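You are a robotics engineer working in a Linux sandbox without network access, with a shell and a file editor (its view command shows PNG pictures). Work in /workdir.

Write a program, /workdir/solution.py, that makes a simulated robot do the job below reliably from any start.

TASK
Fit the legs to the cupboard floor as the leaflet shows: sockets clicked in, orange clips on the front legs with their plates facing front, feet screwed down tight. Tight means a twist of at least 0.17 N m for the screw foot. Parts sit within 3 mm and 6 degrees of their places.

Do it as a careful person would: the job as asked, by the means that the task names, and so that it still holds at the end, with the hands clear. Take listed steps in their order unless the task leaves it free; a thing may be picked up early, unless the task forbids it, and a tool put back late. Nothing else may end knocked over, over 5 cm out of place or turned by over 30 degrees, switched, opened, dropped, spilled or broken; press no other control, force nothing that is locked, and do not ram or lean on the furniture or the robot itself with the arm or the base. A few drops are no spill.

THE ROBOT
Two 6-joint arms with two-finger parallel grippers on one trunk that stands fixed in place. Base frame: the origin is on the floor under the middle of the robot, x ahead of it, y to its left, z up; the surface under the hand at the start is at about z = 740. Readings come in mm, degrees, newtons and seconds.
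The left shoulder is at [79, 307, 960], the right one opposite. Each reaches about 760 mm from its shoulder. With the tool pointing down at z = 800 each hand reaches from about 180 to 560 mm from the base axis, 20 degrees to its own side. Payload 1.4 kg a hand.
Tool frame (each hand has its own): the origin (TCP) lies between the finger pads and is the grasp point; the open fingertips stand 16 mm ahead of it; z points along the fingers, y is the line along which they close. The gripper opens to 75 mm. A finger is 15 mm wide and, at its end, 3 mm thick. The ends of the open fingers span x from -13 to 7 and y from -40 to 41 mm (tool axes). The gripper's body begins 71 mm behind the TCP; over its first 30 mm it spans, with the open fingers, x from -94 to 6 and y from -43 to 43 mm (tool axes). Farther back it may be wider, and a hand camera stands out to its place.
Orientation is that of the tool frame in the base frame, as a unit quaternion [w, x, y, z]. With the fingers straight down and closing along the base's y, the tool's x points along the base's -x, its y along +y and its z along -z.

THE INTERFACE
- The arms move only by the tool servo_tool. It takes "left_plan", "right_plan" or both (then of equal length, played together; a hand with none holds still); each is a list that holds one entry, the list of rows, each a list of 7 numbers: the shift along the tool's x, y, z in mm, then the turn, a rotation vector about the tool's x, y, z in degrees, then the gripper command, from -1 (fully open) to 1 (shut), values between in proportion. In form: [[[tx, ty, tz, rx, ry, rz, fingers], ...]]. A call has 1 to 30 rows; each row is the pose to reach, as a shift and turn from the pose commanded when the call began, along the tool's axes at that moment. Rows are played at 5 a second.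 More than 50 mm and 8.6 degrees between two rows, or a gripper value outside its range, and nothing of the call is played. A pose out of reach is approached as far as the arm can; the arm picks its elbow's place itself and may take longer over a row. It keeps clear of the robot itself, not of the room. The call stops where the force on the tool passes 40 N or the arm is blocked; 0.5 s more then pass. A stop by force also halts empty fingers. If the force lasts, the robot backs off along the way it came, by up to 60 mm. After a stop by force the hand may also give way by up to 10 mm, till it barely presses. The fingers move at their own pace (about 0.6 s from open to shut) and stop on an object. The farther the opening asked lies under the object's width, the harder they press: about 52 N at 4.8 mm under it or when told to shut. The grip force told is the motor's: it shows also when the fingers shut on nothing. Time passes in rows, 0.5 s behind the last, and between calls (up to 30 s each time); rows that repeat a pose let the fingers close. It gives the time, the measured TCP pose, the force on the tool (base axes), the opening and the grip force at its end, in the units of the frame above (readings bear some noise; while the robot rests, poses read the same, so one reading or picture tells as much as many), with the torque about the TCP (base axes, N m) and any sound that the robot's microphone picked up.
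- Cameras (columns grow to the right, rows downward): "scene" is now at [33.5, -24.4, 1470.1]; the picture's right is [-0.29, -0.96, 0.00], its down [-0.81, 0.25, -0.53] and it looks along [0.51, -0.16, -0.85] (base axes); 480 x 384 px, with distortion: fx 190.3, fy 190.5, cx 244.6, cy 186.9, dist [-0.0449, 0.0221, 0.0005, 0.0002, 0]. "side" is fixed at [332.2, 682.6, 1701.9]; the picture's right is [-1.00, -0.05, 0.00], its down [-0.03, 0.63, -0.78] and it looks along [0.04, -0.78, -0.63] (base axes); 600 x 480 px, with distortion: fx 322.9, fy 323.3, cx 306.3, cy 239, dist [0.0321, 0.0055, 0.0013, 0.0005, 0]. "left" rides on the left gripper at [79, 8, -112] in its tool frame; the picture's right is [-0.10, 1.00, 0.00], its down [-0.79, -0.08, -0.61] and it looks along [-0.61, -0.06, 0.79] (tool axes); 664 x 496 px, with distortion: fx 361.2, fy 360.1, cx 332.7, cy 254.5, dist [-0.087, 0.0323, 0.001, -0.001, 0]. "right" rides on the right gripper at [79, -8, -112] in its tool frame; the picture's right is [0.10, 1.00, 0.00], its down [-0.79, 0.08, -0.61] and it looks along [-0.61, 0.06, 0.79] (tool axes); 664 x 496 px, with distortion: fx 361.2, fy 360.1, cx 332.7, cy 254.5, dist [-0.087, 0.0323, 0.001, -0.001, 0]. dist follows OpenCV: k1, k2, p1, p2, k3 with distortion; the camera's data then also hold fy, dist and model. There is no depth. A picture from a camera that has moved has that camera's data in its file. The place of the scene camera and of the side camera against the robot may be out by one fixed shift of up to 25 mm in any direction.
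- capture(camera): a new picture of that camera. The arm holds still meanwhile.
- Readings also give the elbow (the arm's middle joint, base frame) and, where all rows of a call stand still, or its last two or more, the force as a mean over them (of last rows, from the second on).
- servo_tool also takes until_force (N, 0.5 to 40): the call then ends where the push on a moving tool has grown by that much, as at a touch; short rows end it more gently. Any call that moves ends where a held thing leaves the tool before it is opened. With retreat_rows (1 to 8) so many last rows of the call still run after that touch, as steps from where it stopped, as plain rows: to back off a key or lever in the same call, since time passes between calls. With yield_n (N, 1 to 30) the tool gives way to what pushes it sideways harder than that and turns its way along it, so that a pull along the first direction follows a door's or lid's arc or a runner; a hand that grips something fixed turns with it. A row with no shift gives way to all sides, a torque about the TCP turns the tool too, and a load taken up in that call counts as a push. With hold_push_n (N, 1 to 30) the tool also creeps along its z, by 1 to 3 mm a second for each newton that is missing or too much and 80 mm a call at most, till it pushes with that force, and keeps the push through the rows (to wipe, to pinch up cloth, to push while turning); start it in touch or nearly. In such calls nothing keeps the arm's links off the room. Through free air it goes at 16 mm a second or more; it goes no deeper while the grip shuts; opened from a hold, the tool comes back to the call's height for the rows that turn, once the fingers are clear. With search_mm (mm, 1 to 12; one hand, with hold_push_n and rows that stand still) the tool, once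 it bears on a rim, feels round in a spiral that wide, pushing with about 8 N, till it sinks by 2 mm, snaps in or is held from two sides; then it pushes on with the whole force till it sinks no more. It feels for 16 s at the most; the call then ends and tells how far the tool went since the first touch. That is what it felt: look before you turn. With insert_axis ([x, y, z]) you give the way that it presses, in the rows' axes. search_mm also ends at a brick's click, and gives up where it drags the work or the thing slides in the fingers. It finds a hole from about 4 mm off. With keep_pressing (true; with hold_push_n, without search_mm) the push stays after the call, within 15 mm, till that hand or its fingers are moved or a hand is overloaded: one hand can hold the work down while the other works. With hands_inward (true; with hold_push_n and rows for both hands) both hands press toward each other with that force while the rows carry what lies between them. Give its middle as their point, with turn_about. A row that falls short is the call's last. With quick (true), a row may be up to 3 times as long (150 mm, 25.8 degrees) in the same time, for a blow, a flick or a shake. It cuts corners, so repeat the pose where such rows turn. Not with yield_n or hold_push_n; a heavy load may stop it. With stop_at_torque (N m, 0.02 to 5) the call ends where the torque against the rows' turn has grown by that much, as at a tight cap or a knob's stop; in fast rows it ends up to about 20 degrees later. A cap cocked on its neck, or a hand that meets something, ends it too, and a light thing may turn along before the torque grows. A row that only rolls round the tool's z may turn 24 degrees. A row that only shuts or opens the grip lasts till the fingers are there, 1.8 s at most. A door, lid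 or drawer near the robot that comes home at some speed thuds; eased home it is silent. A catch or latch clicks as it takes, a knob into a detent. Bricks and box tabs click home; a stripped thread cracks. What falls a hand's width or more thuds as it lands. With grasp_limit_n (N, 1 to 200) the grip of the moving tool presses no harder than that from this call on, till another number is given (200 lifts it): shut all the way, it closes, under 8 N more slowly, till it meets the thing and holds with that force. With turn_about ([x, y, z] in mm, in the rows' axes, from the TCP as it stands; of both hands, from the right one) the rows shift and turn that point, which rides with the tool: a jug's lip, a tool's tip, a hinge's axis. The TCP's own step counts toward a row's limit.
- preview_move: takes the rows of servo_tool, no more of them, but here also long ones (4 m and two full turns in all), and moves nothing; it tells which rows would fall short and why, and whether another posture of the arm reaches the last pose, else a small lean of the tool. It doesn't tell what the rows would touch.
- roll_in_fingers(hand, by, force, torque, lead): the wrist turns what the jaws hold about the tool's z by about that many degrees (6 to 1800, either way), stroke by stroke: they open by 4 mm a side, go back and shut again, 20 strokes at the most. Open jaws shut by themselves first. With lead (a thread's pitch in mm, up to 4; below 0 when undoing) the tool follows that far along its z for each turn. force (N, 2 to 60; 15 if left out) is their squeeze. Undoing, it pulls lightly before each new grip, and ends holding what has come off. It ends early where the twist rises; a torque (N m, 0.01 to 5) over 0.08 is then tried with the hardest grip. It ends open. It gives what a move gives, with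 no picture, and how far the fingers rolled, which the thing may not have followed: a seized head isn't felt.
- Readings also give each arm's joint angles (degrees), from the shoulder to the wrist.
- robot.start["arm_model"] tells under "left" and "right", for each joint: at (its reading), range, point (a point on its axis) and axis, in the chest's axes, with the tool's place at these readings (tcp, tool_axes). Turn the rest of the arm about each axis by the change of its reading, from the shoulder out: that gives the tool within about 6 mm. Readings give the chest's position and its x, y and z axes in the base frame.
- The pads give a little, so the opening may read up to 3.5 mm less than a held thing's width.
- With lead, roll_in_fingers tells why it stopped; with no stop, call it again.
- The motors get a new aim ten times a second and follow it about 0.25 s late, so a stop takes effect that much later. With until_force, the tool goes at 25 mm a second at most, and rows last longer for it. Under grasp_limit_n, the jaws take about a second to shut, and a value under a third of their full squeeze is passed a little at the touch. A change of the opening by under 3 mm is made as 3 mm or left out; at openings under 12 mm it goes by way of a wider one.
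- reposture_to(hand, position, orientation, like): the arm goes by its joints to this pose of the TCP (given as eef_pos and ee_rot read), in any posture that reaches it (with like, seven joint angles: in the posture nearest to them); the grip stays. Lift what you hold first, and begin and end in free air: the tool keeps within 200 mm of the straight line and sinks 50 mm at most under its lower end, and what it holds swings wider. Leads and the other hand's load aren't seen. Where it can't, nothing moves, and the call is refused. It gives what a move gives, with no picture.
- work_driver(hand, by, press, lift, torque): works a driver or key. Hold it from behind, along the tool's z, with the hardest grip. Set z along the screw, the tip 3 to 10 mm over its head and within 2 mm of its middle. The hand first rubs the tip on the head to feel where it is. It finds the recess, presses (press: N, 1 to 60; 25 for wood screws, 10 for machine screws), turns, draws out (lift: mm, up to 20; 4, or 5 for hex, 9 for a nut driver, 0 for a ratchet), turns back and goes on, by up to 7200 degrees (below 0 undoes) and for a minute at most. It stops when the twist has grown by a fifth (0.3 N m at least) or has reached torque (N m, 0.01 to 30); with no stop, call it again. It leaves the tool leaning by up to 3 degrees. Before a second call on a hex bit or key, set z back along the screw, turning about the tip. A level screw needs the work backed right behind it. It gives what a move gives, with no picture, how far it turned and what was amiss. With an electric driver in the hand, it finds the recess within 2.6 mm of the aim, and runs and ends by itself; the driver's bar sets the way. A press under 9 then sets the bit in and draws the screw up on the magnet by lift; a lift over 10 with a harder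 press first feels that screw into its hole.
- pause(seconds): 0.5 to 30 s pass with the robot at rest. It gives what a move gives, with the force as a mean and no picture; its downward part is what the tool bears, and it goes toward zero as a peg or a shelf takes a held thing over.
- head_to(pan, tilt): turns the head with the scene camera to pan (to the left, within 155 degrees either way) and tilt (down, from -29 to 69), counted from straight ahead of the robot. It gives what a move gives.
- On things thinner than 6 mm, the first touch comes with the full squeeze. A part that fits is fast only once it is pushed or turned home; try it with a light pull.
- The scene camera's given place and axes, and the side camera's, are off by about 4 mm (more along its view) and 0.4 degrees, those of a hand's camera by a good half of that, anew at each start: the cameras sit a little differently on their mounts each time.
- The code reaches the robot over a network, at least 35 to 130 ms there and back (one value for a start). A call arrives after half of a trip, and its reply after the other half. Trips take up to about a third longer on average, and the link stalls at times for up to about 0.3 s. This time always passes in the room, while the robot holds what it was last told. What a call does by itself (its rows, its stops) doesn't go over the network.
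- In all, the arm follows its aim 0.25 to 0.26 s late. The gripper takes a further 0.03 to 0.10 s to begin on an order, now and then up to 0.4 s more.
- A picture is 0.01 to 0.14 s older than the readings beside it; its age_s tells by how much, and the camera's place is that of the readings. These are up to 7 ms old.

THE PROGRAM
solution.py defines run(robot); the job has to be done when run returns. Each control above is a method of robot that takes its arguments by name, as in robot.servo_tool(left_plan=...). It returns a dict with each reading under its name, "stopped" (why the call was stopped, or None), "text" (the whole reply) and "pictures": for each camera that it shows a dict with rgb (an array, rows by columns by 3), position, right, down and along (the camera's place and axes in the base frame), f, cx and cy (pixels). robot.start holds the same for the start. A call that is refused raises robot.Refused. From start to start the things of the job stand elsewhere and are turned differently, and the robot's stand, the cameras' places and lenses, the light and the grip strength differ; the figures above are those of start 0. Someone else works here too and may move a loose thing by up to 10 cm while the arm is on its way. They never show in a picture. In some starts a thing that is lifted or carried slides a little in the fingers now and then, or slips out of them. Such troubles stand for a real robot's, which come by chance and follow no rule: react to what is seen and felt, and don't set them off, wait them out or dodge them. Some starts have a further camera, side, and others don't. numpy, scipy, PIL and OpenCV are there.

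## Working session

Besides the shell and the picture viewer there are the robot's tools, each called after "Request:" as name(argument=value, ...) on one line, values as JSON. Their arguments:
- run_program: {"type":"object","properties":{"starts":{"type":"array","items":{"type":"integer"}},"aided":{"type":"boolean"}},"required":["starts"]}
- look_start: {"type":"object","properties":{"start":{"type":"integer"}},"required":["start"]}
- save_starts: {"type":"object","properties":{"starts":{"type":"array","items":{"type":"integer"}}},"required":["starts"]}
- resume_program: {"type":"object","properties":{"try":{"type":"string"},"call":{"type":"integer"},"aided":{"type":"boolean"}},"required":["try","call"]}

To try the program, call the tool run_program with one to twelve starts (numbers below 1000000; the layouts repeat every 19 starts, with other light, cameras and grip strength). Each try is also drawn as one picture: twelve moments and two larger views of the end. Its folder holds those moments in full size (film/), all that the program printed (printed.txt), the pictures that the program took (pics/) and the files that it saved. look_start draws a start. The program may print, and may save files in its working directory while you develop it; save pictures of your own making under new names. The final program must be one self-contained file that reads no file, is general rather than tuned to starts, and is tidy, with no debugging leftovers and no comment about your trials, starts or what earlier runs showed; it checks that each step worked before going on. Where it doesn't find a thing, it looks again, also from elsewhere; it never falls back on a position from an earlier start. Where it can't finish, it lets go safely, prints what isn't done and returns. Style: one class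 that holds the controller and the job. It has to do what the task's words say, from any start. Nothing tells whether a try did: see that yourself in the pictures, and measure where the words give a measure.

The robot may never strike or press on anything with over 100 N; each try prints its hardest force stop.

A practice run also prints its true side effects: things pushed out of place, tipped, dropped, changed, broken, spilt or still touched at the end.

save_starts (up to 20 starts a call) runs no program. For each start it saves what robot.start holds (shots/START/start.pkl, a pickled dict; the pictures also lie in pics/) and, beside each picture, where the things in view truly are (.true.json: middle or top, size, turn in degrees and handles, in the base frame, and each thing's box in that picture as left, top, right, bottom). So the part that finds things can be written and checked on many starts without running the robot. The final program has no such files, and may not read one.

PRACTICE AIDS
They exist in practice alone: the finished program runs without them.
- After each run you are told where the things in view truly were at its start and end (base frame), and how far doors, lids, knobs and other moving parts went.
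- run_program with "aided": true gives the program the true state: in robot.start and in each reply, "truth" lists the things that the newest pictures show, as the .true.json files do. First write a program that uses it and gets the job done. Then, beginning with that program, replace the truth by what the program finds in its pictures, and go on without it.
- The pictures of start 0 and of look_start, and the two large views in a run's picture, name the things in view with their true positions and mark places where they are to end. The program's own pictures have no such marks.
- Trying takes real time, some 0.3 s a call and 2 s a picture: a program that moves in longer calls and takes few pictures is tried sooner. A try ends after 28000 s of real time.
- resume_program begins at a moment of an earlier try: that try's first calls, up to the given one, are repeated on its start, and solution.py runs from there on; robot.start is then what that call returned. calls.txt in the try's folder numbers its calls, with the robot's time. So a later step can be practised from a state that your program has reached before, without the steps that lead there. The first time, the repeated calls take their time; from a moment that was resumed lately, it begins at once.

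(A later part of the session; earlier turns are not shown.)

```bash
cd /workdir; cat src/d_robot.py
```

```text
# ---------------------------------------------------------------- the controller

# What is learnt about each arm: joint offsets, base shift and lean, camera mount, joint flex, joint play.
OFFSET, BASE, MOUNT, FLEX, PLAY = slice(0, 6), slice(6, 11), slice(11, 17), slice(17, 21), slice(21, 27)
ARM_STATE = {"left": slice(0, 27), "right": slice(27, 54)}
FLOOR_STATE = slice(54, 57)
ARM_MEAN = np.r_[np.zeros(17), 0.04, 0.03, 0.65, 1.0, np.zeros(6)]
PLAY_SPREAD = 0.12
ARM_SPREAD = np.r_[1, 1, 1, 2.5, 2.5, 2.5, 7, 7, 5, 0.3, 0.4, 3, 2.5, 3, 0.3, 0.3, 0.3,
                   0.02, 0.05, 0.2, 0.3, [PLAY_SPREAD] * 6]
HEADINGS = np.arange(-180, 180, 7.5)
PITCHES = np.arange(-10, 56, 5.0)
LEANS = np.array([[tool_pose((0, 0, 0), h, p) @ shift(*-PAD) for p in PITCHES] for h in HEADINGS])
FLOOR_VIEWS = [((330, -110, 1000), 25, 5), ((320, -60, 960), 75, 5), ((340, -130, 950), -15, 15), ((430, -80, 940), 20, 30)]
BENCH_VIEWS = [((480, -180, 980), -30, 20), ((360, -380, 940), 60, 30), ((440, -380, 980), 90, -10),
               ((240, -300, 980), 30, 0), ((240, -260, 980), -30, 0)]
BENCH_GRID = np.arange(165, 760, 4.0), np.arange(-500, 520, 4.0)


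class LegFitter:
    """Fits sockets, legs, clips and feet to the cupboard floor, guided by the hand cameras."""

    def __init__(self, robot):
        self.robot = robot
        self.now = dict(robot.start)
        self.mount = {}
        for hand in SIDE:
            picture = robot.start["pictures"][hand]
            axes = Rotation.from_matrix(np.c_[picture["right"], picture["down"], picture["along"]])
            self.mount[hand] = inverse(self.reading(hand)) @ pose(axes.as_matrix(), picture["position"])
        self.state = np.r_[ARM_MEAN, ARM_MEAN, 0, 0, 0]
        self.spread = np.diag(np.r_[ARM_SPREAD, ARM_SPREAD, 15, 15, 4] ** 2)
        self.looked_at = {hand: self.joints(hand) for hand in SIDE}
        self.fingers = {hand: -1.0 for hand in SIDE}
        self.held = {hand: None for hand in SIDE}
        self.parts = []
        self.sounds = []
        self.floor_known = False
        self.leaflet = None

    # ------------------------------------------------------------ where the hands truly are

    def reading(self, hand):
        w, x, y, z = self.now[hand + "_ee_rot"]
        return pose(Rotation.from_quat([x, y, z, w]).as_matrix(), self.now[hand + "_eef_pos"])

    def joints(self, hand):
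        joints = arm_joints(hand, self.reading(hand))
        return np.delete(self.now[hand + "_joint angles"], 2) if np.isnan(joints).any() else joints

    def opening(self, hand):
        return self.now[hand + "_gripper_width"]

    def arm_errors(self, hand, joints, state):
        """What the joints truly stand at beyond their readings, and the true place of the arm's base."""
        own = state[ARM_STATE[hand]]
        flex = np.r_[0, own[FLEX], 0] * gravity_torques(hand, arm_frames(hand, joints))
        play = own[PLAY] * np.exp(-np.abs(joints - self.looked_at[hand]) / 3)
        foot = shift(60, -300 * SIDE[hand], 960)
        return own[OFFSET] + flex + play, foot @ from_step(np.r_[own[BASE], 0]) @ inverse(foot)

    def tool(self, hand, joints=None, state=None):
        joints = self.joints(hand) if joints is None else joints
        errors, base = self.arm_errors(hand, joints, self.state if state is None else state)
        return base @ arm_frames(hand, joints + errors)[-1]

    def joints_for(self, hand, tool):
        """The joint readings at which the tool truly has this pose."""
        joints = arm_joints(hand, tool)
        for _ in range(2):
            errors, base = self.arm_errors(hand, np.nan_to_num(joints, nan=45), self.state)
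            joints = arm_joints(hand, inverse(base) @ tool) - errors
        return joints

    def room(self, hand, tools):
        """Roughly how many degrees the joints have left at true tool poses."""
        errors, base = self.arm_errors(hand, np.array([0.0, 40, 70, 50, 90, 0]), self.state)
        joints = arm_joints(hand, inverse(base) @ tools)
        stretch = joints[..., 2] - JOINT_LOW[2]
        joints = joints - errors
        room = np.minimum(np.minimum(joints - JOINT_LOW, JOINT_HIGH - joints).min(-1), stretch)
        return np.nan_to_num(room, nan=-90)

    def camera_mount(self, hand, state):
        return from_step(state[ARM_STATE[hand]][MOUNT]) @ self.mount[hand]

    def floor(self, state=None):
        x, y, yaw = (self.state if state is None else state)[FLOOR_STATE]
        return upright(x, y, FLOOR_TOP, yaw)

    def seat(self, name, corner):
        return self.floor() @ shift(*CORNERS[corner], KINDS[name].seat)

    def pose_of(self, part):
        return part.pose if part.corner is None else self.seat(part.name, part.corner) @ part.pose

    def ground_height(self, places):
        local = (np.asarray(places)[..., :2] - self.floor()[:2, 3]) @ self.floor()[:2, :2]
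        return np.where(np.all(np.abs(local) < FLOOR_HALF, -1), FLOOR_TOP, TABLE)

    def loose(self, name=None):
        return [p for p in self.parts if p.corner is None and name in (None, p.name) and not self.in_hand(p)]

    def in_hand(self, part):
        return any(part is held for held in self.held.values())

    def fitted(self, name, corner):
        return next((p for p in self.parts if p.name == name and p.corner == corner), None)

    # ------------------------------------------------------------ looking

    def photograph(self, hand):
        view = make_view(self.robot.capture(camera=hand)["pictures"][hand])
        view.hand, view.joints, view.opening = hand, self.joints(hand), self.opening(hand)
        view.ground_height = self.ground_height
        self.forget_play(view)
        self.aim(view)
        return view

    def forget_play(self, view):
        """The play in a joint is new once the joint has moved."""
        kept = np.ones(len(self.state))
        kept[ARM_STATE[view.hand]][PLAY] = np.exp(-np.abs(view.joints - self.looked_at[view.hand]) / 3)
        self.state *= kept
        self.spread = self.spread * np.outer(kept, kept) + np.diag((1 - kept ** 2) * PLAY_SPREAD ** 2)
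        self.looked_at[view.hand] = view.joints

    def aim(self, view):
        """Sets a view's camera pose and gripper mask from what is known now."""
        mount = self.camera_mount(view.hand, self.state)
        view.camera = self.tool(view.hand, view.joints) @ mount
        view.from_world, view.from_tool = inverse(view.camera), inverse(mount)
        view.gripper = paint(view, view.gripper * 0, gripper_solids(view.opening), view.from_tool, 3)

    def mask(self, view, ignore=()):
        """The gripper and the known parts, but for those to ignore."""
        mask = view.gripper.copy()
        for part in self.parts:
            if not any(part is other for other in ignore):
                solids = KINDS[part.name].shape.solids + KINDS[part.name].extras
                if part is self.held[view.hand]:
                    paint(view, mask, solids, view.from_tool @ part.grasp, 4)
                elif not self.in_hand(part):
                    paint(view, mask, solids, view.from_world @ self.pose_of(part), 3)
        return mask

    def measure(self, view, shape, predict, mask, reaches, slide=0):
        """Fits a shape whose camera-frame pose is predict(state); gives the fit and what it teaches."""
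        expected = predict(self.state)
        slopes = np.stack([to_step(inverse(expected) @ predict(self.state + d)) if np.any(d * self.spread.diagonal())
                           else np.zeros(6) for d in 1e-3 * np.eye(len(self.state))], 1) / 1e-3
        covariance = slopes @ self.spread @ slopes.T + np.diag([0.01] * 3 + [0.0004] * 3)
        start = to_step(inverse(expected) @ slide_shape(view, shape, expected, mask, slide)[1]) if slide else None
        fit = fit_shape(view, shape, lambda x: expected @ from_step(x), covariance, mask, start, reaches)
        gain = self.spread @ slopes.T @ np.linalg.inv(covariance)
        fit.surprise = np.sqrt(fit.x @ np.linalg.solve(covariance, fit.x))
        fit.state = self.state + gain @ fit.x
        fit.spread = self.spread - gain @ (covariance - fit.covariance) @ gain.T
        return fit

    def learn(self, view, fit):
        self.state, self.spread = fit.state, (fit.spread + fit.spread.T) / 2
        self.aim(view)

    def see_fingers(self, view):
        """Learns how the camera sits on the gripper from the open fingers."""
        mask = view.gripper * 0
        mask[290:] = 1
        fit = self.measure(view, make_shape("dark", finger_solids(view.opening)),
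                           lambda state: inverse(self.camera_mount(view.hand, state)), mask, (9, 6, 4, 3, 2.5), 22)
        if fit.support > 0.7:
            self.learn(view, fit)
        return fit.support > 0.7

    def floor_shape(self):
        """The floor with its free holes and the black parts fitted so far, which are also returned."""
        shape, shown = make_shape("dark", [], [], [rectangle(*FLOOR_HALF, 0)]), []
        for corner, (x, y) in enumerate(CORNERS):
            socket, leg = self.fitted("socket", corner), self.fitted("leg", corner)
            if socket is None:
                shape.ground += [circle(3.9, 0, 12)[::-1] + peg + [x, y, 0] for peg in PEGS]
            for part in filter(None, (socket, leg)):
                kind = KINDS[part.name]
                placed = shift(x, y, kind.seat) @ part.pose
                shape.solids += [apply(placed, solid) for solid in kind.shape.solids]
                shape.marks += [apply(placed, mark) for mark in kind.shape.marks if leg is None]
                shown.append(part)
        return shape, shown

    def fit_floor(self, view, reaches):
        shape, shown = self.floor_shape()
        return self.measure(view, shape, lambda state: inverse(
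            self.tool(view.hand, view.joints, state) @ self.camera_mount(view.hand, state)) @ self.floor(state),
            self.mask(view, shown), reaches)

    def loosen_floor(self, mm, degrees):
        self.spread[FLOOR_STATE, FLOOR_STATE] += np.diag([mm, mm, degrees]) ** 2

    def see_floor(self, view):
        """Corrects the arm and the floor from a view. True if the floor was seen where it is held to be."""
        fit = self.fit_floor(view, (7, 5, 3, 2.5))
        if fit.support < 0.7 or fit.surprise > 4.5:
            before = self.spread.copy()
            self.loosen_floor(4, 1.5)
            fit = max(fit, self.fit_floor(view, (22, 16, 11, 7, 5, 3, 2.5)), key=lambda f: f.support)
            self.spread = before
        if fit.support < 0.6 or fit.count < 60:
            return False
        self.learn(view, fit)
        return True

    def search_floor(self, view):
        """Looks for the floor anywhere in a view."""
        before = self.state.copy(), self.spread.copy()
        if self.floor_known:
            x, y, yaw = self.state[FLOOR_STATE]
            span = np.arange(-130, 131, 10.0)
            grid = x + span, y + span, yaw + np.arange(-40, 41, 5.0)
        else:
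            grid = np.arange(260, 600, 12.0), np.arange(-260, 260, 12.0), np.arange(-180, 0, 6.0)
        fits = []
        places = sheet_candidates([view], rectangle(*FLOOR_HALF, 0), shift(z=FLOOR_TOP), *grid, 5)
        for place, half_turn in itertools.product(places, [0] if self.floor_known else [0, 180]):
            self.state[FLOOR_STATE] = np.add(place, [0, 0, half_turn])
            self.loosen_floor(15, 4)
            fit = self.fit_floor(view, (24, 18, 13, 9, 7, 5, 3, 2.5))
            fit.merit = fit.support * min(fit.count / 250, 1) + self.front_evidence(view, fit.to_camera)
            fits.append(fit)
            self.state, self.spread = before[0].copy(), before[1].copy()
        best = max(fits, key=lambda f: f.merit, default=None)
        if best is None or best.support < 0.8 or best.count < (120 if self.floor_known else 250):
            return False
        self.learn(view, best)
        self.floor_known = True
        return True

    @staticmethod
    def front_evidence(view, to_camera):
        """How much darker the floor is where the word FRONT should be than at the opposite edge."""
        ink = []
        for side in (-1, 1):
            spots = box(np.arange(-40, 41, 2), side * np.arange(68, 112, 2), [0])
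            pixels = project(view, apply(to_camera, spots))
            grey = sample(view.grey, pixels[usable(view, view.gripper, pixels)])
            if len(grey) < 0.6 * len(spots):
                ink.append(0.07)
            else:
                ink.append(min(np.mean(grey < 0.7 * np.percentile(grey, 80)), 0.14))
        return ink[0] - ink[1]

    def locate(self, view, name, guess, mask, reach, any_yaw=True):
        """Fits a part that stands near the guessed pose."""
        kind = KINDS[name]
        yaws = np.arange(0, kind.period, 15.0) if any_yaw and kind.period else [0.0]
        slid = [slide_shape(view, kind.shape, view.from_world @ guess @ upright(0, 0, 0, yaw), mask, reach)
                for yaw in yaws]
        fits = []
        for _, to_camera in sorted(slid, key=lambda s: -s[0])[:3]:
            found = view.camera @ to_camera
            middle, eye = apply(found, [0, 0, kind.height / 2]), view.camera[:3, 3]
            x, y, _ = eye + (middle - eye) * (guess[2, 3] + kind.height / 2 - eye[2]) / (middle[2] - eye[2])
            base = view.from_world @ upright(x, y, guess[2, 3], yaw_of(found))
            spread = [8, 8, 1.0, 0.3, 0.3, 15 if kind.period else 0.01]
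            fits.append(fit_shape(view, kind.shape, lambda s: base @ from_step(s), np.diag(spread) ** 2, mask))
        fit = max(fits, key=lambda f: f.support)
        found = view.camera @ fit.to_camera
        fit.pose = upright(*found[:3, 3], yaw_of(found))
        fit.share = fit.count / max(len(outline(view, kind.shape, fit.to_camera, mask * 0)[0]), 1)
        return fit

    def find_parts(self, views, name, number, xs, ys):
        """Adds up to so many parts of a kind that the views show and that are not known yet."""
        kind, found = KINDS[name], []
        for spot in part_candidates(views, kind, xs, ys, number + 6):
            others = [p for p in self.parts if not self.in_hand(p)]
            if any(np.hypot(*(self.pose_of(p) [:2, 3] - spot[:2])) < 25 for p in others):
                continue
            sights = []
            for view in views:
                pixels = project(view, apply(view.from_world, np.concatenate(kind.shape.solids) + spot))
                if usable(view, view.gripper, pixels).mean() > 0.85:
                    sights.append((np.linalg.norm(view.camera[:3, 3] - spot), view))
            fits = [self.locate(view, name, upright(*spot), view.gripper, 8)
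                    for _, view in sorted(sights, key=lambda s: s[0])[:3]]
            fits = [f for f in fits if f.count >= 20 and np.hypot(*(f.pose[:2, 3] - spot[:2])) < 15]
            if fits:
                best = max(fits, key=lambda f: f.support)
                found.append((np.mean([best.support] + [f.support for f in fits]), best.pose))
        added = []
        for support, place in sorted(found, key=lambda f: -f[0]):
            apart = all(np.hypot(*(p.pose - place)[:2, 3]) > 30 for p in added)
            if support > 0.62 and apart and len(added) < number:
                added.append(Record(name=name, pose=upright(*place[:2, 3], self.ground_height(place[:2, 3]), yaw_of(place)),
                                    corner=None, grasp=None, failures=0, support=support))
        self.parts += added
        return added

    def find_leaflet(self, views):
        x, y, _ = self.state[FLOOR_STATE]
        ring = rectangle(148, LEAFLET_HALF, 0) + [148, 0, 0]
        frame = pose(turn(1, LEAFLET_LEAN - 90), (0, 0, TABLE))
        found = sheet_candidates(views, ring, frame, x + np.arange(130, 400, 10.0), y + np.arange(-200, 201, 14.0),
                                 np.arange(-20, 21, 4.0), 1)
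        self.leaflet = upright(*found[0][:2], TABLE, found[0][2]) if found else None

    # ------------------------------------------------------------ keeping clear

    def clearance(self, points, ignore=(), ground=True):
        """Distance from sets of world points (..., n, 3) to the nearest known obstacle."""
        def to_box(local, low, high):
            gaps = np.maximum(low - local, local - high)
            return np.linalg.norm(np.maximum(gaps, 0), axis=-1) + np.minimum(gaps.max(-1), 0)

        gaps = [to_box(points, np.array([-200, -470, 812]), np.array([164, 470, 884])) - 4]
        if ground:
            gaps.append(points[..., 2] - TABLE)
            gaps.append(to_box(apply(inverse(self.floor()), points), -np.r_[FLOOR_HALF, 30], np.r_[FLOOR_HALF, 0]))
        if self.leaflet is not None:
            local = apply(inverse(self.leaflet @ pose(turn(1, LEAFLET_LEAN))), points)
            gaps.append(to_box(local, np.array([0, -LEAFLET_HALF, 0]), np.array([150, LEAFLET_HALF, 300])) - 6)
        for part in self.parts:
            if self.in_hand(part) or any(part is other for other in ignore):
                continue
            x, y, z = self.pose_of(part)[:3, 3]
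            distance = np.hypot(points[..., 0] - x, points[..., 1] - y)
            for radius, top in KINDS[part.name].tiers:
                across, over = distance - radius, points[..., 2] - z - top
                gaps.append(np.hypot(np.maximum(across, 0), np.maximum(over, 0)) + np.minimum(np.maximum(across, over), 0))
        return np.min([g.min(-1) for g in gaps], 0)

    def load_points(self, hand):
        """Points over the hand and what it holds, in the tool's frame."""
        points, part = gripper_points(max(self.opening(hand), 37.5 * (1 - self.fingers[hand]))), self.held[hand]
        if part is not None:
            kind = KINDS[part.name]
            rings = [circle(radius, z, 10) for radius, top in kind.tiers for z in (0, top / 2, top)]
            points = np.r_[points, apply(part.grasp, np.concatenate(rings))]
        return points

    def raised(self, hand, tool, height):
        """Joints for the tool lifted to a height, drawn in or leant as far as the arm needs for that."""
        outward = tool[:2, 3] - [60, -300 * SIDE[hand]]
        outward /= np.linalg.norm(outward)
        options = []
        for back, lean in sorted(itertools.product(range(0, 200, 20), range(0, 41, 5)), key=lambda o: o[0] + 4 * o[1]):
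            leant = from_step([0, 0, 0, outward[1] * lean, -outward[0] * lean, 0])[:3, :3] @ tool[:3, :3]
            options.append(pose(leant, np.r_[tool[:2, 3] - back * outward, max(height, tool[2, 3])]))
        good = np.flatnonzero(self.room(hand, np.array(options)) > 3)
        return self.joints_for(hand, options[good[0]]) if len(good) else None

    def route(self, hand, goal):
        """Joint readings along a clear way to the goal, or None."""
        start, first, last = self.tool(hand), self.joints(hand), self.joints_for(hand, goal)
        if np.isnan(last).any():
            return None
        points, best = self.load_points(hand), (-np.inf, None)
        ends = self.clearance(np.array([apply(start, points), apply(goal, points)]))
        for height in [0] + list(range(800, 1001, 25)):
            if 0 < height < min(start[2, 3], goal[2, 3]) + 10:
                continue
            stops = [first] + [self.raised(hand, end, height) for end in (start, goal) if end[2, 3] < height] + [last]
            if any(stop is None or np.isnan(stop).any() for stop in stops):
                continue
            way = [first]
            for a, b in zip(stops, stops[1:]):
                length = np.linalg.norm((arm_frames(hand, a)[-1] - arm_frames(hand, b)[-1])[:3, 3])
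                way += list(np.linspace(a, b, int(max(length / 12, np.abs(b - a).max() / 3)) + 2)[1:])
            placed = np.array([apply(self.tool(hand, joints), points) for joints in way])
            moved = [np.linalg.norm(placed - placed[i], axis=-1).min(-1) for i in (0, -1)]
            needed = np.minimum(18, np.minimum(ends[0] - 2 + 0.15 * moved[0], ends[1] - 2 + 0.15 * moved[1]))
            spare = (self.clearance(placed) - needed).min()
            if spare > 0:
                return way
            best = max(best, (spare, way), key=lambda option: option[0])
        return best[1] if best[0] > -8 else None

    # ------------------------------------------------------------ moving

    def servo(self, hand, steps, **options):
        rows = [[float(v) for v in step] + [self.fingers[hand]] for step in steps]
        reply = self.robot.servo_tool(**{hand + "_plan": [rows]}, **options)
        self.now.update(reply)
        self.sounds += [line for line in reply["text"].splitlines() if line.startswith("heard")]
        return reply

    def follow(self, hand, way, stride=32.0, **options):
        """Plays a fine list of joint readings in rows of at most stride mm. False if it was stopped."""
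        poses, rows = [self.reading(hand)] + [arm_frames(hand, joints)[-1] for joints in way], []
        last = poses[0]
        for here, following in zip(poses[1:], poses[2:] + [None]):
            step = None if following is None else to_step(inverse(last) @ following)
            if step is None or np.linalg.norm(step[:3]) > stride or np.linalg.norm(step[3:]) > 8:
                pieces = int(np.max(np.linalg.norm(to_step(inverse(last) @ here).reshape(2, 3), axis=1) / [45, 8])) + 1
                rows += [between(last, here, (i + 1) / pieces) for i in range(pieces)]
                last = here
        origin = poses[0]
        while rows:
            count = 1
            while count < min(len(rows), 30) and np.linalg.norm(to_step(inverse(origin) @ rows[count])[3:]) < 60:
                count += 1
            if self.servo(hand, [to_step(inverse(origin) @ row) for row in rows[:count]], **options)["stopped"]:
                return False
            origin, rows = rows[count - 1], rows[count:]
        return True

    def travel(self, hand, goal):
        """Goes to a true tool pose clear of everything known, the other arm out of the way."""
        for _ in range(2):
            way = self.route(hand, goal)
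            if way is None:
                return False
            self.follow(hand, way)
            miss = to_step(inverse(goal) @ self.tool(hand))
            if np.linalg.norm(miss[:3]) < 8 and np.linalg.norm(miss[3:]) < 4:
                return True
        return False

    def line(self, hand, goal, stride=12.0, **options):
        """Goes straight to a nearby true tool pose."""
        start = self.tool(hand)
        size = np.linalg.norm(to_step(inverse(start) @ goal).reshape(2, 3), axis=1)
        count = int(max(size[0] / stride, size[1] / 6)) + 1
        way = [self.joints_for(hand, between(start, goal, (i + 1) / count)) for i in range(count)]
        return not np.isnan(way).any() and self.follow(hand, way, stride, **options)

    def settle(self, hand, goal, point=PAD, mm=0.7, degrees=0.7, tries=6):
        """Goes to a nearby pose and corrects for the joints' friction, judged at a tool point."""
        for _ in range(tries):
            self.line(hand, goal)
            here = self.tool(hand)
            miss = (apply(goal, point) - apply(here, point)) * [1, 1, 0.5]
            if np.linalg.norm(miss) < mm and np.linalg.norm(to_step(inverse(goal) @ here)[3:]) < degrees:
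                return True
        return np.linalg.norm(miss) < 4 * mm

    def set_fingers(self, hand, opening, **options):
        self.fingers[hand] = float(np.clip(1 - opening / 37.5, -1, 1))
        return self.servo(hand, [np.zeros(6)], **options)

    def park(self, hand):
        goal = tool_pose((270, -400 * SIDE[hand], 970), -25 * SIDE[hand], 0)
        return np.linalg.norm((goal - self.tool(hand))[:3, 3]) < 20 or self.travel(hand, goal)

    def take_turn(self, hand):
        """Sends the other arm out of this one's way."""
        return self.park("left" if hand == "right" else "right")

    # ------------------------------------------------------------ the survey

    def look_from(self, hand, position, heading, pitch):
        """A view from a pose given as for the right hand; the left takes its mirror image."""
        x, y, z = position
        goal = tool_pose((x, y * SIDE[hand], z), heading * SIDE[hand], pitch)
        joints = self.raised(hand, goal, z)
        if joints is not None:
            self.travel(hand, self.tool(hand, joints))
        return self.photograph(hand)

    def survey(self):
        """Learns the arms' errors on the floor's holes and finds all the parts."""
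        views = []
        for hand in SIDE:
            self.park(hand)
        for hand in SIDE:
            self.take_turn(hand)
            fingers_seen = learnt = False
            for position, heading, pitch in FLOOR_VIEWS + BENCH_VIEWS:
                view = self.look_from(hand, position, heading, pitch)
                fingers_seen = fingers_seen or self.see_fingers(view)
                if learnt:
                    self.see_floor(view)
                else:
                    learnt = self.search_floor(view)
                views.append(view)
        if not self.floor_known:
            return False
        for view in views:
            self.aim(view)
        self.find_leaflet(views)
        for name in ("leg", "socket", "clip", "foot"):
            self.find_parts(views, name, KINDS[name].count, *BENCH_GRID)
        return True
```

```bash
cd /workdir; cat src/e_job.py; cat dev/mk.sh dev/instr.py dev/harness.py dev/off.py
```

```text
    # ------------------------------------------------------------ choosing grasps

    def awkwardness(self, hand, tools, opening, rise, ignore):
        """How hard it is for a hand to come down by rise to each of these tool poses; inf if it can't."""
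        room = np.minimum(self.room(hand, tools), self.room(hand, shift(z=rise) @ tools))
        costs, near = np.full(room.shape, np.inf), room > 2
        if near.any():
            points, tools = gripper_points(opening), tools[near]
            placed = points @ tools[:, :3, :3].transpose(0, 2, 1) + tools[:, None, :3, 3]
            gap = np.minimum(self.clearance(placed, ignore, ground=False), self.clearance(placed[:, points[:, 2] < -10], ignore))
            sway = arm_joints(hand, tools)[:, 4] - 90
            cost = 30 / room[near] + np.maximum(12 - gap, 0) ** 2 / 12 + (np.nan_to_num(sway) / 40) ** 2
            costs[near] = np.where(gap > 0, cost, np.inf)
        return costs

    def lean_costs(self, hand, name, place, opening, ignore):
        """Awkwardness of each heading and pitch for a hand on a part at this place."""
        kind = KINDS[name]
        tools = shift(*apply(place, [0, 0, kind.grip])) @ LEANS
        costs = self.awkwardness(hand, tools, opening, kind.travel + kind.hover, ignore)
        return costs + ((PITCHES - 18) / 22) ** 2

    def pick_costs(self, hand, part):
        kind = KINDS[part.name]
        costs = self.lean_costs(hand, part.name, self.pose_of(part), kind.opening, [part])
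        if part.name == "clip":
            skew = np.abs(wrap(HEADINGS - yaw_of(self.pose_of(part)) - 90, 180))
            costs += np.where(skew < 20, (skew / 12) ** 2, np.inf)[:, None]
        return costs

    def put_costs(self, hand, name, place, ignore):
        return self.lean_costs(hand, name, place, min(KINDS[name].width + 14, 75), ignore)

    @staticmethod
    def pair_up(name, start, pick_costs, end, put_costs):
        """The cheapest grasp that serves at both ends: its cost, heading and pitch."""
        period = KINDS[name].period or 7.5
        steps = {int(round((yaw_of(end) - yaw_of(start) + spin) / 7.5)) for spin in np.arange(0, 360, period)}
        costs = pick_costs + np.min([np.roll(put_costs, -step, 0) for step in steps], 0)
        heading, pitch = np.unravel_index(costs.argmin(), costs.shape)
        return Record(cost=costs[heading, pitch], heading=HEADINGS[heading], pitch=PITCHES[pitch])

    def stack(self, corner):
        return [p for p in self.parts if p.corner == corner]

    def options(self, name, corners):
        """For each loose part and corner, the best way to take the one to the other."""
        parts = self.loose(name)
        table = {}
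        for hand in SIDE:
            picks = [self.pick_costs(hand, part) for part in parts]
            for corner in corners:
                seat = self.seat(name, corner)
                puts = self.put_costs(hand, name, seat, self.stack(corner))
                for index, part in enumerate(parts):
                    way = self.pair_up(name, part.pose, picks[index], seat, puts)
                    way.hand, way.part, way.corner, way.ease = hand, part, corner, puts.min()
                    if (index, corner) not in table or way.cost < table[index, corner].cost:
                        table[index, corner] = way
        return table

    # ------------------------------------------------------------ taking hold

    def see_part(self, view, part):
        """Corrects a loose part's place from a view. False if it isn't there."""
        fit = self.locate(view, part.name, part.pose, self.mask(view, [part]), 36)
        if fit.support < 0.6 or fit.count < 30:
            return False
        part.pose = upright(*fit.pose[:2, 3], part.pose[2, 3], yaw_of(fit.pose))
        return True

    def see_held(self, view):
        """Corrects how the held part sits in the fingers from a view."""
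        part = self.held[view.hand]
        kind = KINDS[part.name]
        pivot = shift(*apply(inverse(part.grasp), PAD))
        axes = pose(part.grasp[:3, :3].T)

        def place(x):
            return part.grasp @ pivot @ axes @ from_step(x[:6]) @ inverse(axes) @ upright(0, 0, 0, x[6]) @ inverse(pivot)

        spread = np.diag([2.5, 0.7, 2.5, 0.7, 3, 0.7, 5 if kind.period else 0.01]) ** 2
        fit = fit_shape(view, kind.shape, lambda x: view.from_tool @ place(x), spread, self.mask(view, [part]),
                        reaches=(14, 10, 7, 5, 3, 2.5))
        if fit.support < 0.55:
            return False
        part.grasp = place(fit.x)
        return True

    def pick(self, hand, part, heading, pitch):
        kind = KINDS[part.name]
        self.fingers[hand] = 1 - kind.opening / 37.5

        def grip_pose():
            return tool_pose(apply(part.pose, [0, 0, kind.grip]), heading, pitch) @ shift(*-PAD)

        above = shift(z=kind.height - kind.grip + 24)
        if not self.travel(hand, above @ grip_pose()):
            return False
        view = self.photograph(hand)
        if not self.see_part(view, part):
            return False
        self.line(hand, above @ grip_pose())
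        self.settle(hand, grip_pose(), mm=1.2, degrees=1.5, tries=4)
        self.set_fingers(hand, 0)
        if not kind.width - 5 < self.opening(hand) < kind.width + 3:
            return False
        part.grasp = inverse(self.tool(hand)) @ part.pose
        part.grasp[1, 3] -= apply(part.grasp, [0, 0, kind.grip])[1]
        self.held[hand] = part
        self.see_held(self.photograph(hand))
        self.line(hand, shift(z=30) @ self.tool(hand))
        return True

    def holding_pose(self, hand, place, ignore):
        """The tool pose that has the held part at a place, turned the handiest way that its symmetry allows."""
        part = self.held[hand]
        kind = KINDS[part.name]
        spins = np.arange(0, 360, kind.period or 7.5)
        tools = np.array([place @ upright(0, 0, 0, spin) @ inverse(part.grasp) for spin in spins])
        costs = self.awkwardness(hand, tools, min(kind.width + 14, 75), kind.travel + kind.hover, ignore)
        return spins[costs.argmin()] if np.isfinite(costs.min()) else None

    def press(self, hand, newtons, rows=5, **options):
        down = self.reading(hand)[:3, :3].T @ self.correction(hand) @ [0, 0, -1]
        return self.servo(hand, [np.zeros(6)] * rows, hold_push_n=newtons, insert_axis=[float(v) for v in down], **options)

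    def correction(self, hand):
        return self.reading(hand)[:3, :3] @ self.tool(hand)[:3, :3].T
#!/bin/bash
# build a development solution.py from the sources and an experiment file
cd /workdir
{ echo "import sys; sys.path.insert(0,'/workdir/dev')"; echo "from harness import *"; for f in src/[a-z]_*.py; do cat $f; echo; echo; done; cat dev/instr.py; cat $1; } > solution.py
python3 -m py_compile solution.py
# logging of the perception steps (development only)
def _wrap(name,after):
    f=getattr(LegFitter,name)
    def g(self,*a,**k):
        t=time.process_time(); r=f(self,*a,**k); after(self,r,time.process_time()-t,*a,**k); return r
    setattr(LegFitter,name,g)
_wrap('measure',lambda s,r,t,view,shape,*a,**k: log(f'   measure p{s.robot.pics} {view.hand[0]} sup {r.support:.2f} n {r.count} surprise {r.surprise:.1f}',r.x,f'{t:.1f}s'))
_wrap('find_parts',lambda s,r,t,views,name,*a: log('found',name,[(p.pose[:2,3].round().tolist(),round(yaw_of(p.pose)),round(float(p.support),2)) for p in r],f'{t:.1f}s'))
_wrap('find_leaflet',lambda s,r,t,*a: log('leaflet',None if s.leaflet is None else (apply(s.leaflet,[96,0,0]),yaw_of(s.leaflet)-90),[(x['centre'],x['yaw']) for x in s.robot.truth or [] if 'legs leaflet' in x['name']],f'{t:.1f}s'))
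_wrap('travel',lambda s,r,t,hand,goal: r or log('TRAVEL FAILED',hand,goal[:3,3],s.tool(hand)[:3,3]))
_wrap('survey',lambda s,r,t: log('survey',r,'floor',s.state[FLOOR_STATE],'\n',s.state[:21],'\n',s.state[27:48],f'{t:.1f}s'))
def checkpoint(f):
    d={k:v for k,v in f.__dict__.items() if k not in('robot','now')}
    pickle.dump(d,open(f'ck{f.robot.n+getattr(f.robot,"base",0)}.pkl','wb')); log('CHECKPOINT',f.robot.n+getattr(f.robot,"base",0))
def resume(robot,run,st,n):
    f=LegFitter.__new__(LegFitter); f.robot=Rec(robot); f.robot.base=n; f.now=dict(robot.start); f.__dict__.update(pickle.load(open(rundir(run,st)+f'/ck{n}.pkl','rb'))); return f
TRUE={'socket':'leg socket','leg':'cabinet leg','clip':'plinth clip','foot':'screw foot','floor':'cupboard floor'}
def true(f,name,near):
    L=[x for x in f.robot.truth or [] if x['name']==TRUE[name]]
    if not L: return None
    x=min(L,key=lambda x:np.linalg.norm(np.array(x['centre'])-near)); return x['centre'],x['yaw'],x['tilt']
def save(view,fit,name,sc=2,mask=None):
    lo=np.maximum(fit.pixels.min(0).astype(int)-25,0);hi=fit.pixels.max(0).astype(int)+25
    a=view.rgb[lo[1]:hi[1],lo[0]:hi[0]];a=np.clip((a/np.percentile(a,99))**0.6*235,0,255).astype(np.uint8)
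    if max(a.shape)>330: sc=1
    a=cv2.resize(a,None,fx=sc,fy=sc,interpolation=cv2.INTER_CUBIC)
    for p,n,o in zip(fit.pixels,fit.normals,fit.on_edge):
        q=((p-lo+.5)*sc-.5);cv2.line(a,tuple(np.rint(q).astype(int)),tuple(np.rint(q+n*2).astype(int)),(0,255,0) if o else (255,0,0),1)
    Image.fromarray(a[::-1,::-1]).save(name)
_fit=fit_shape; LAST=[None]
def fit_shape(*a,**k):
    LAST[0]=_fit(*a,**k); return LAST[0]
def _held(s,r,t,view,*a):
    fit=LAST[0]; log(f'   held p{s.robot.pics} {r} sup {fit.support:.2f} n {fit.count}',fit.x,'sd',np.sqrt(fit.covariance.diagonal()))
    if hasattr(fit,'pixels'): save(view,fit,f'held{s.robot.pics}.png')
_wrap('see_held',_held)
def _loc(s,r,t,view,name,guess,mask,reach,*a,**k):
    if reach>10:
        log(f'   locate p{s.robot.pics} {name} sup {r.support:.2f} n {r.count}',(r.pose-guess)[:3,3],round(wrap(yaw_of(r.pose)-yaw_of(guess),KINDS[name].period or 1),1),f'{t:.1f}s')
        if hasattr(r,'pixels'): save(view,r,f'loc{s.robot.pics}.png')
_wrap('locate',_loc)
def _settle(s,r,t,hand,goal,*a,**k):
    here=s.tool(hand); log('   settle',r,(here-goal)[:3,3],to_step(inverse(goal)@here)[3:],'#',s.robot.n)
_wrap('settle',_settle)
_wrap('pick',lambda s,r,t,hand,part,*a: log('PICK',r,hand,part.name,part.pose[:3,3],a,'w',s.opening(hand),'#',s.robot.n,s.now['clock']))
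# development wrapper: logs calls, records replies, replays them offline
import os,sys,pickle,glob,time,traceback
import numpy as np
from PIL import Image
np.set_printoptions(precision=1,suppress=True,linewidth=200)
LOG=[None]
def log(*a):
    if LOG[0] is None: LOG[0]=open('log.txt','a',buffering=1)
    print(*a,file=LOG[0])
def strip(o):
    o=dict(o); o['pictures']={k:{a:b for a,b in p.items() if a!='rgb'} for k,p in o.get('pictures',{}).items()}; return o
STD=('clock','left_','right_','chest','head','right joints','left joints')
class Rec:
    def __init__(s,r):
        s.r=r; s.base=0; s.start=r.start; s.Refused=r.Refused; s.n=0; s.truth=r.start.get('truth'); s.f=open('calls.pkl','wb'); s.pics=0
        pickle.dump(('start',{},dict(r.start)),s.f)
    def __getattr__(s,name):
        def call(**k):
            try: o=getattr(s.r,name)(**k)
            except s.Refused as e:
                log('REFUSED',name,e); pickle.dump((name,k,str(e)),s.f); s.f.flush(); raise
            s.n+=1; s.truth=o.get('truth',s.truth); pickle.dump((name,k,strip(o)),s.f); s.f.flush(); note(s,name,k,o); return o
        return call
def note(s,name,k,o):
    if name=='capture': s.pics+=1; return
    extra=[l for l in o['text'].split('\n') if not l.startswith(STD) and not l.startswith('truth')]
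    opts={a:(np.round(b,2).tolist() if isinstance(b,(list,float)) else b) for a,b in k.items() if not a.endswith('plan')}
    if extra or opts or o['stopped']:
        h='left' if 'left_plan' in k or k.get('hand')=='left' else 'right'
        log(f'  #{s.n} t={o.get("clock")}',name[:5],h[0],opts,'F',o.get(h+'_contact_force'),'Tz',o.get(h+'_ft_torque',[0]*3)[2],'w',o.get(h+'_gripper_width'),o.get(h+'_grasp_force'),'|',' '.join(extra)[:300])
class Replay:
    class Refused(Exception): pass
    class End(BaseException): pass
    def __init__(s,d,upto=10**9):
        s.f=open(d+'/calls.pkl','rb'); s.start=pickle.load(s.f)[2]; s.n=0; s.truth=s.start.get('truth'); s.upto=upto
        s.files=sorted((p for p in glob.glob(d+'/pics/*.png') if int(os.path.basename(p).split('_')[0])>0),key=lambda p:int(os.path.basename(p).split('_')[0])); s.pics=0
    def __getattr__(s,name):
        def call(**k):
            while True:
                try: n,k0,o=pickle.load(s.f)
                except EOFError: raise s.End()
                if not isinstance(o,str): s.n+=1
                if s.n>s.upto: raise s.End()
                if n==name: break
                print('replay diverged at',s.n,n,name); raise s.End()
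            if isinstance(o,str): raise s.Refused(o)
            for c in o['pictures']: o['pictures'][c]['rgb']=np.array(Image.open(s.files[s.pics]).convert('RGB'))
            s.truth=o.get('truth',s.truth); note(s,name,k,o); return o
        return call
def source():
    return '\n\n'.join(open(f).read() for f in sorted(glob.glob('/workdir/src/[a-z]_*.py')))
def rundir(run,st='*'): return glob.glob(f'/workdir/runs/{int(run):03d}_start{st}')[0]
# offline helpers
import sys; sys.path.insert(0,'/workdir/dev')
from harness import *
import harness
from mont import mont,gam
harness.LOG[0]=sys.stdout
exec(source())
def overlay(view,fit,sc=1,crop=False,pad=12,mask=None):
    lo=np.zeros(2,int);hi=view.size
    if crop and hasattr(fit,'pixels'): lo=np.maximum(fit.pixels.min(0).astype(int)-pad,0);hi=fit.pixels.max(0).astype(int)+pad
    a=view.rgb[lo[1]:hi[1],lo[0]:hi[0]];a=np.clip((a/np.percentile(a,99))**0.7*235,0,255).astype(np.uint8)
    a=cv2.resize(a,None,fx=sc,fy=sc,interpolation=cv2.INTER_CUBIC)
    if mask is not None:
        m=cv2.resize(mask[lo[1]:hi[1],lo[0]:hi[0]],None,fx=sc,fy=sc,interpolation=cv2.INTER_NEAREST)
        cs,_=cv2.findContours(m,cv2.RETR_LIST,cv2.CHAIN_APPROX_NONE); cv2.drawContours(a,cs,-1,(0,200,255),1)
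    if hasattr(fit,'pixels'):
      for p,n,o in zip(fit.pixels,fit.normals,fit.on_edge):
        q=((p-lo+.5)*sc-.5);cv2.line(a,tuple(np.rint(q).astype(int)),tuple(np.rint(q+n*(1+sc*.5)).astype(int)),(0,255,0) if o else (255,0,0),1)
    return a[::-1,::-1].copy()
def replay(run,st='*'):
    """runs a try's own solution offline; gives {picture number: record}"""
    d=rundir(run,st); cwd=os.getcwd(); os.makedirs('/workdir/tmp/rp',exist_ok=True); os.chdir('/workdir/tmp/rp')
    G={}; exec(open(d+'/solution.py').read(),G); out={}; keep=harness.LOG[0]; harness.LOG[0]=open('log.txt','w')
    R=Replay(d); R.base=0; G['Rec']=lambda r:r; L=G['LegFitter']; cur=[]
    def snap():
        if cur:
            f,v,n=cur.pop(); p=f.held[v.hand]; del v.ground_height
            out[n]=Record(view=v,floor=v.from_world@f.floor(),held=None if p is None else (p.name,v.from_tool@p.grasp),mask=f.mask(v),
                 parts=[(q.name,q.corner,v.from_world@f.pose_of(q)) for q in f.parts if not f.in_hand(q)],call=R.n)
    ph,sv=L.photograph,L.servo
    def photograph(f,h): snap(); v=ph(f,h); cur.append((f,Record(**v.__dict__) if 0 else v,R.pics)); v.keep=v.ground_height; return v
    def servo(f,*a,**k):
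        if cur: v=cur[0][1]; snap(); v.ground_height=v.keep
        return sv(f,*a,**k)
    L.photograph,L.servo=photograph,servo
    try: G['run'](R)
    except Replay.End: pass
    snap(); os.chdir(cwd); harness.LOG[0]=keep
    for r in out.values():
        r.view.__dict__.pop('keep',0); r.view.__dict__.pop('ground_height',0)
    return out
def cached(run,st='*'):
    fn=f'/workdir/tmp/rp_{run}_{st}.pkl'.replace('*','')
    if not os.path.exists(fn): pickle.dump(replay(run,st),open(fn,'wb'))
    return pickle.load(open(fn,'rb'))
def fit_dims(mk,d0,sig,V,its=5):
    """V: [view,to_camera,mask,pose sd]; fits the shape's dimensions and the poses"""
    d=np.array(d0,float);n=len(d)
    for it in range(its):
        S=[fit_shape(v[0],mk(d),lambda x:v[1]@from_step(x),np.diag(v[3])**2,v[2]) for v in V]
        def res(x):
            out=[(x[:n]-d0)/sig]
            for k,(v,f) in enumerate(zip(V,S)):
                e=x[n+6*k:n+6*k+6];_,px,nn=outline(v[0],mk(x[:n]),v[1]@from_step(e),v[2]*0,0.5)
                T=f.pixels+f.misses[:,None]*f.normals;T=T[f.on_edge|(abs(f.misses)<2.2)]
                j=np.linalg.norm(T[:,None]-px[None],axis=2).argmin(1);out.append(((T-px[j])*nn[j]).sum(1)/.4);out.append(e/v[3]*2)
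            return np.concatenate(out)
        x=np.r_[d,np.concatenate([f.x for f in S])];r0=res(x);J=np.stack([(res(x+e*.1)-res(x-e*.1))/.2 for e in np.eye(len(x))],1);w=1/(1+r0**2/4);w[:n]=1
        d=d-np.linalg.solve(J.T@(w[:,None]*J),J.T@(w*r0))[:n]
    print(d.round(2).tolist(),[round(float(f.support),2) for f in S]); return d,S
def fresh(R):
    """the cached views, remade with the present make_view"""
    for r in R.values():
        v=r.view; rgb=v.rgb
        w=make_view(dict(rgb=rgb,f=v.focal[0],fy=v.focal[1],cx=v.centre[0],cy=v.centre[1],dist=v.dist))
        for k in('grey','orange','green'): setattr(v,k,getattr(w,k))
    return R
```

```bash
cd /workdir; cat dev/x3.py dev/x4.py dev/x5.py; cat tmp/t10.py; ls runs; ls tmp | head -50
```

```text
def rel(f,hand,place,tag):
    part=f.held[hand]; P=f.tool(hand)@part.grasp; e=to_step(inverse(place)@P)
    log(tag,'rel seat',e,'true',true(f,part.name,P[:3,3]),true(f,'floor',P[:3,3]),'F',f.now[hand+'_contact_force'],'#',f.robot.n); return e
def run(robot):
    f=LegFitter(Rec(robot)); f.survey(); checkpoint(f); corner=0
    for name,kind in KINDS.items():
        T=f.options(name,[corner])
        way=min(T.values(),key=lambda w:w.cost); hand=way.hand; part=way.part
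        if name=='foot':
            hand='left'; way=min((Record(part=p,c=f.pick_costs(hand,p)[:,2]) for p in f.loose(name)),key=lambda w:w.c.min()); part=way.part; way.heading=HEADINGS[way.c.argmin()]; way.pitch=0
        f.take_turn(hand)
        if not f.pick(hand,part,way.heading,way.pitch): return
        spin=f.holding_pose(hand,f.seat(name,corner),f.stack(corner))
        place=lambda: f.seat(name,corner)@upright(0,0,0,spin)
        goal=lambda z: shift(z=z)@place()@inverse(part.grasp)
        def look(tag):
            v=f.photograph(hand); f.see_floor(v); save(v,LAST[0],f'floor{f.robot.pics}.png'); f.see_held(v); return rel(f,hand,place(),tag)
        f.travel(hand,goal(kind.travel+kind.hover)); look('hover')
        f.settle(hand,goal(kind.travel+5),apply(part.grasp,[0,0,0])); look('low')
        f.settle(hand,goal(kind.travel+2),apply(part.grasp,[0,0,0]),mm=.5); rel(f,hand,place(),'ready'); checkpoint(f)
        if name=='foot':
            f.line(hand,goal(0),1.5,until_force=6); look('touch'); checkpoint(f); return
        f.sounds=[]
        for attempt in range(3):
            if attempt==1: f.press(hand,22,search_mm=3)
            else: f.line(hand,goal(-22),3,until_force=22)
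            rel(f,hand,place(),'pressed'); f.loosen_floor(1,.3); e=look('seen')
            if f.sounds or e[2]<1.5: break
        f.set_fingers(hand,kind.width+14); f.held[hand]=None; part.corner=corner; part.pose=np.eye(4)
        f.line(hand,shift(z=kind.travel+25)@f.tool(hand))
        v=f.photograph(hand); f.see_floor(v); save(v,LAST[0],f'floor{f.robot.pics}.png'); log('after',true(f,name,place()[:3,3]),true(f,'floor',place()[:3,3]))
        checkpoint(f)
def run(robot):
    f=resume(robot,11,16,64); hand='left'; part=f.held[hand]; kind=KINDS[part.name]; corner=0
    spin=90*round(yaw_of(inverse(f.seat(part.name,0))@f.tool(hand)@part.grasp)/90)
    place=f.seat(part.name,corner)@upright(0,0,0,spin)
    goal=lambda x,y,z: place@shift(x,y,z)@inverse(part.grasp)
    off=lambda: to_step(inverse(place)@f.tool(hand)@part.grasp)
    for x,y in [(0,0),(0,0),(-1,0),(-1,0),(1,0),(0,1),(0,1),(0,-1),(0,-1),(-1,-1),(-1,1),(-2,0),(1,1),(1,-1),(0,0),(0,2),(0,-2),(-.5,0),(.5,0),(0,0)]:
        n=f.robot.n
        if off()[2]<9: f.line(hand,shift(z=12.5-off()[2])@f.tool(hand))
        f.settle(hand,goal(x,y,11.8),apply(part.grasp,[0,0,0]),mm=.6,tries=5); a=off(); n=f.robot.n-n
        f.line(hand,goal(x,y,5),2.5); b=off()
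        log('PECK',x,y,'n',n,a,b,f.now[hand+'_contact_force'],f.now.get('heard'))
        if f.sounds: break
def run(robot):
    f=resume(robot,11,13,132); hand='left'; part=f.held[hand]; corner=0
    def show(tag,pic=True):
        if pic: v=f.photograph(hand); f.loosen_floor(.5,.2); f.see_floor(v)
        P=f.tool(hand); e=apply(inverse(f.seat('foot',0)),apply(P,PAD))-[0,0,27]
        log('S',tag,e,round(yaw_of(P@pose(POINT_DOWN))),[true(f,n,P[:3,3])[:2] for n in('foot','floor')]+[true(f,n,P[:3,3])[1] for n in('leg','clip')] if pic else '',f.now[hand+'_contact_force'],'Tz',f.now[hand+'_ft_torque'][2],f.opening(hand),f.now[hand+'_grasp_force'],f.robot.n)
    G=lambda h,z,p=0: tool_pose(apply(f.seat('foot',0),[0,0,27+z]),h,p)@shift(*-PAD)
    def rows(hs,zs,p=0):
        o=inverse(f.reading(hand)); return [to_step(o@arm_frames(hand,f.joints_for(hand,G(h,z,p)))[-1]) for h,z in zip(hs,zs)]
    head=lambda: wrap(yaw_of(f.tool(hand)@pose(POINT_DOWN))+50)-50
    f.set_fingers(hand,64); f.held[hand]=None; part.corner=0; part.pose=shift(z=12)
    z=11.5
    def back(to):
        h=head(); f.servo(hand,rows(np.linspace(h,to,int(abs(to-h)/22)+2)[1:],[z]*30),quick=True); f.settle(hand,G(to,z),mm=1.2,tries=2)
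    for k in range(14):
        back(30)
        if k%2==0: show('open')
        f.set_fingers(hand,0,grasp_limit_n=10)
        hs=np.linspace(30,-140,23)[1:]
        r=f.servo(hand,rows(hs,z+(hs-30)/90),stop_at_torque=.15); show('turned',bool(r['stopped']))
        z+=(head()-30)/90
        if r['stopped']: break
        f.set_fingers(hand,62)
    checkpoint(f)
    for grip in (6,10,15,22,30,50):
        f.set_fingers(hand,62); back(0); f.set_fingers(hand,0,grasp_limit_n=grip)
        for j in range(3):
            f.servo(hand,rows(head()-np.array([2,4,6.]),[z]*3)); show(f'grip {grip}',j==2)
        if 'crack' in str(f.sounds): break
exec(open('/workdir/dev/off.py').read())
np.set_printoptions(precision=2)
A=fresh(cached(11,13));B=fresh(cached(11,16))
def clip(d):
    ri,ro,a0,nh,y0,y1,ph,h=d
    angles = np.radians(np.linspace(90+a0, 450-a0, 13))
    ring = [np.array([[r * np.cos(a), r * np.sin(a), z] for r in (ri, ro) for a in pair for z in (0, h)]) for pair in zip(angles, angles[1:])]
    return make_shape("orange", ring + [box((-nh, nh), (-y0, -16), (0, h)), box((-ph, ph), (-y1, -y0), (0, h))])
V=[[R[n].view,R[n].held[1],R[n].view.gripper,np.array([3,3,3,2,2,2.])] for R,n in [(A,34),(A,35),(B,36),(B,37)]]
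for R,n in [(A,33),(B,35)]:
    M=min((p[2] for p in R[n].parts if p[0]=='clip'),key=lambda M:np.linalg.norm(M[:3,3])); V.append([R[n].view,M,R[n].view.gripper,np.array([3,3,2,.5,.5,2.])])
d,S=fit_dims(clip,np.array([14.4,18.8,36,7.3,27,30.8,22,16]),np.array([.5,.5,4,1,1,1,.15,.3]),V)
for f in S: print(f.x)
ims=[overlay(v[0],f,2,True) for v,f in zip(V,S)]
def leg(d):
    sp,fl,z1,body,z2,col,c0,c1,th,top=d
    return make_shape("dark", [box((-sp, sp), (-sp, sp), (0, 20)), turned((fl, 20), (fl, z1), (14, z1+2)),
        turned((body, 24), (body, z2), (12.5, z2+2)), turned((col, c0), (col, c1)), turned((th, 72), (th, 90), (top, 92))])
V=[[R[n].view,R[n].held[1],R[n].view.gripper,np.array([3,3,3,2,2,4.])] for R,n in [(A,26),(B,28)]]
for R,n in [(A,25),(B,27)]:
    M=min((p[2] for p in R[n].parts if p[0]=='leg'),key=lambda M:np.linalg.norm(M[:2,3])); V.append([R[n].view,M,R[n].view.gripper,np.array([3,3,1,.5,.5,3.])])
r=A[32]; M=[p[2] for p in r.parts if p[0]=='leg' and p[1]==0][0]; V.append([r.view,M,paint(r.view,r.view.gripper.copy(),KINDS['socket'].shape.solids,M@shift(z=-15),3),np.array([1,1,.3,.5,.5,3.])])
d,S=fit_dims(leg,np.array([10.5,16,24,14,70,17.5,32,36,12.1,10.7]),np.array([.5,.5,1,.3,1,.2,1,1,.3,.5]),V)
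for f in S: print(f.x)
ims+=[overlay(v[0],f,2,True)[:520] for v,f in zip(V,S)]
mont(ims,6)
for R in (A,B):
    pts=[]
    for n in range(1,19):
        v=R[n].view; g=v.green[usable(v,v.gripper,v.green)]
        r=rays(v,g)@v.camera[:3,:3].T; r=r[r[:,2]<-.3]; p=v.camera[:3,3]+r*((748-v.camera[2,3])/r[:,2])[:,None]
        if len(p)>5: print(n,len(p),np.percentile(p[:,:2],[0,2,98,100],axis=0).T.round().tolist())
002_start13
003_start13
004_start13
005_start14
005_start5
005_start7
006_start13
007_start13
008_start13
009_start13
010_start13
011_start13
011_start16
012_start16
013_start13
014_start13
015_start13
a.png
cal.pkl
m0.png
m1.png
rp
rp_10_.pkl
rp_11_13.pkl
rp_11_16.pkl
t1.py
t10.py
t2.py
t3.py
t4.py
t5.py
t6.py
t7.py
t8.py
t9.py
```

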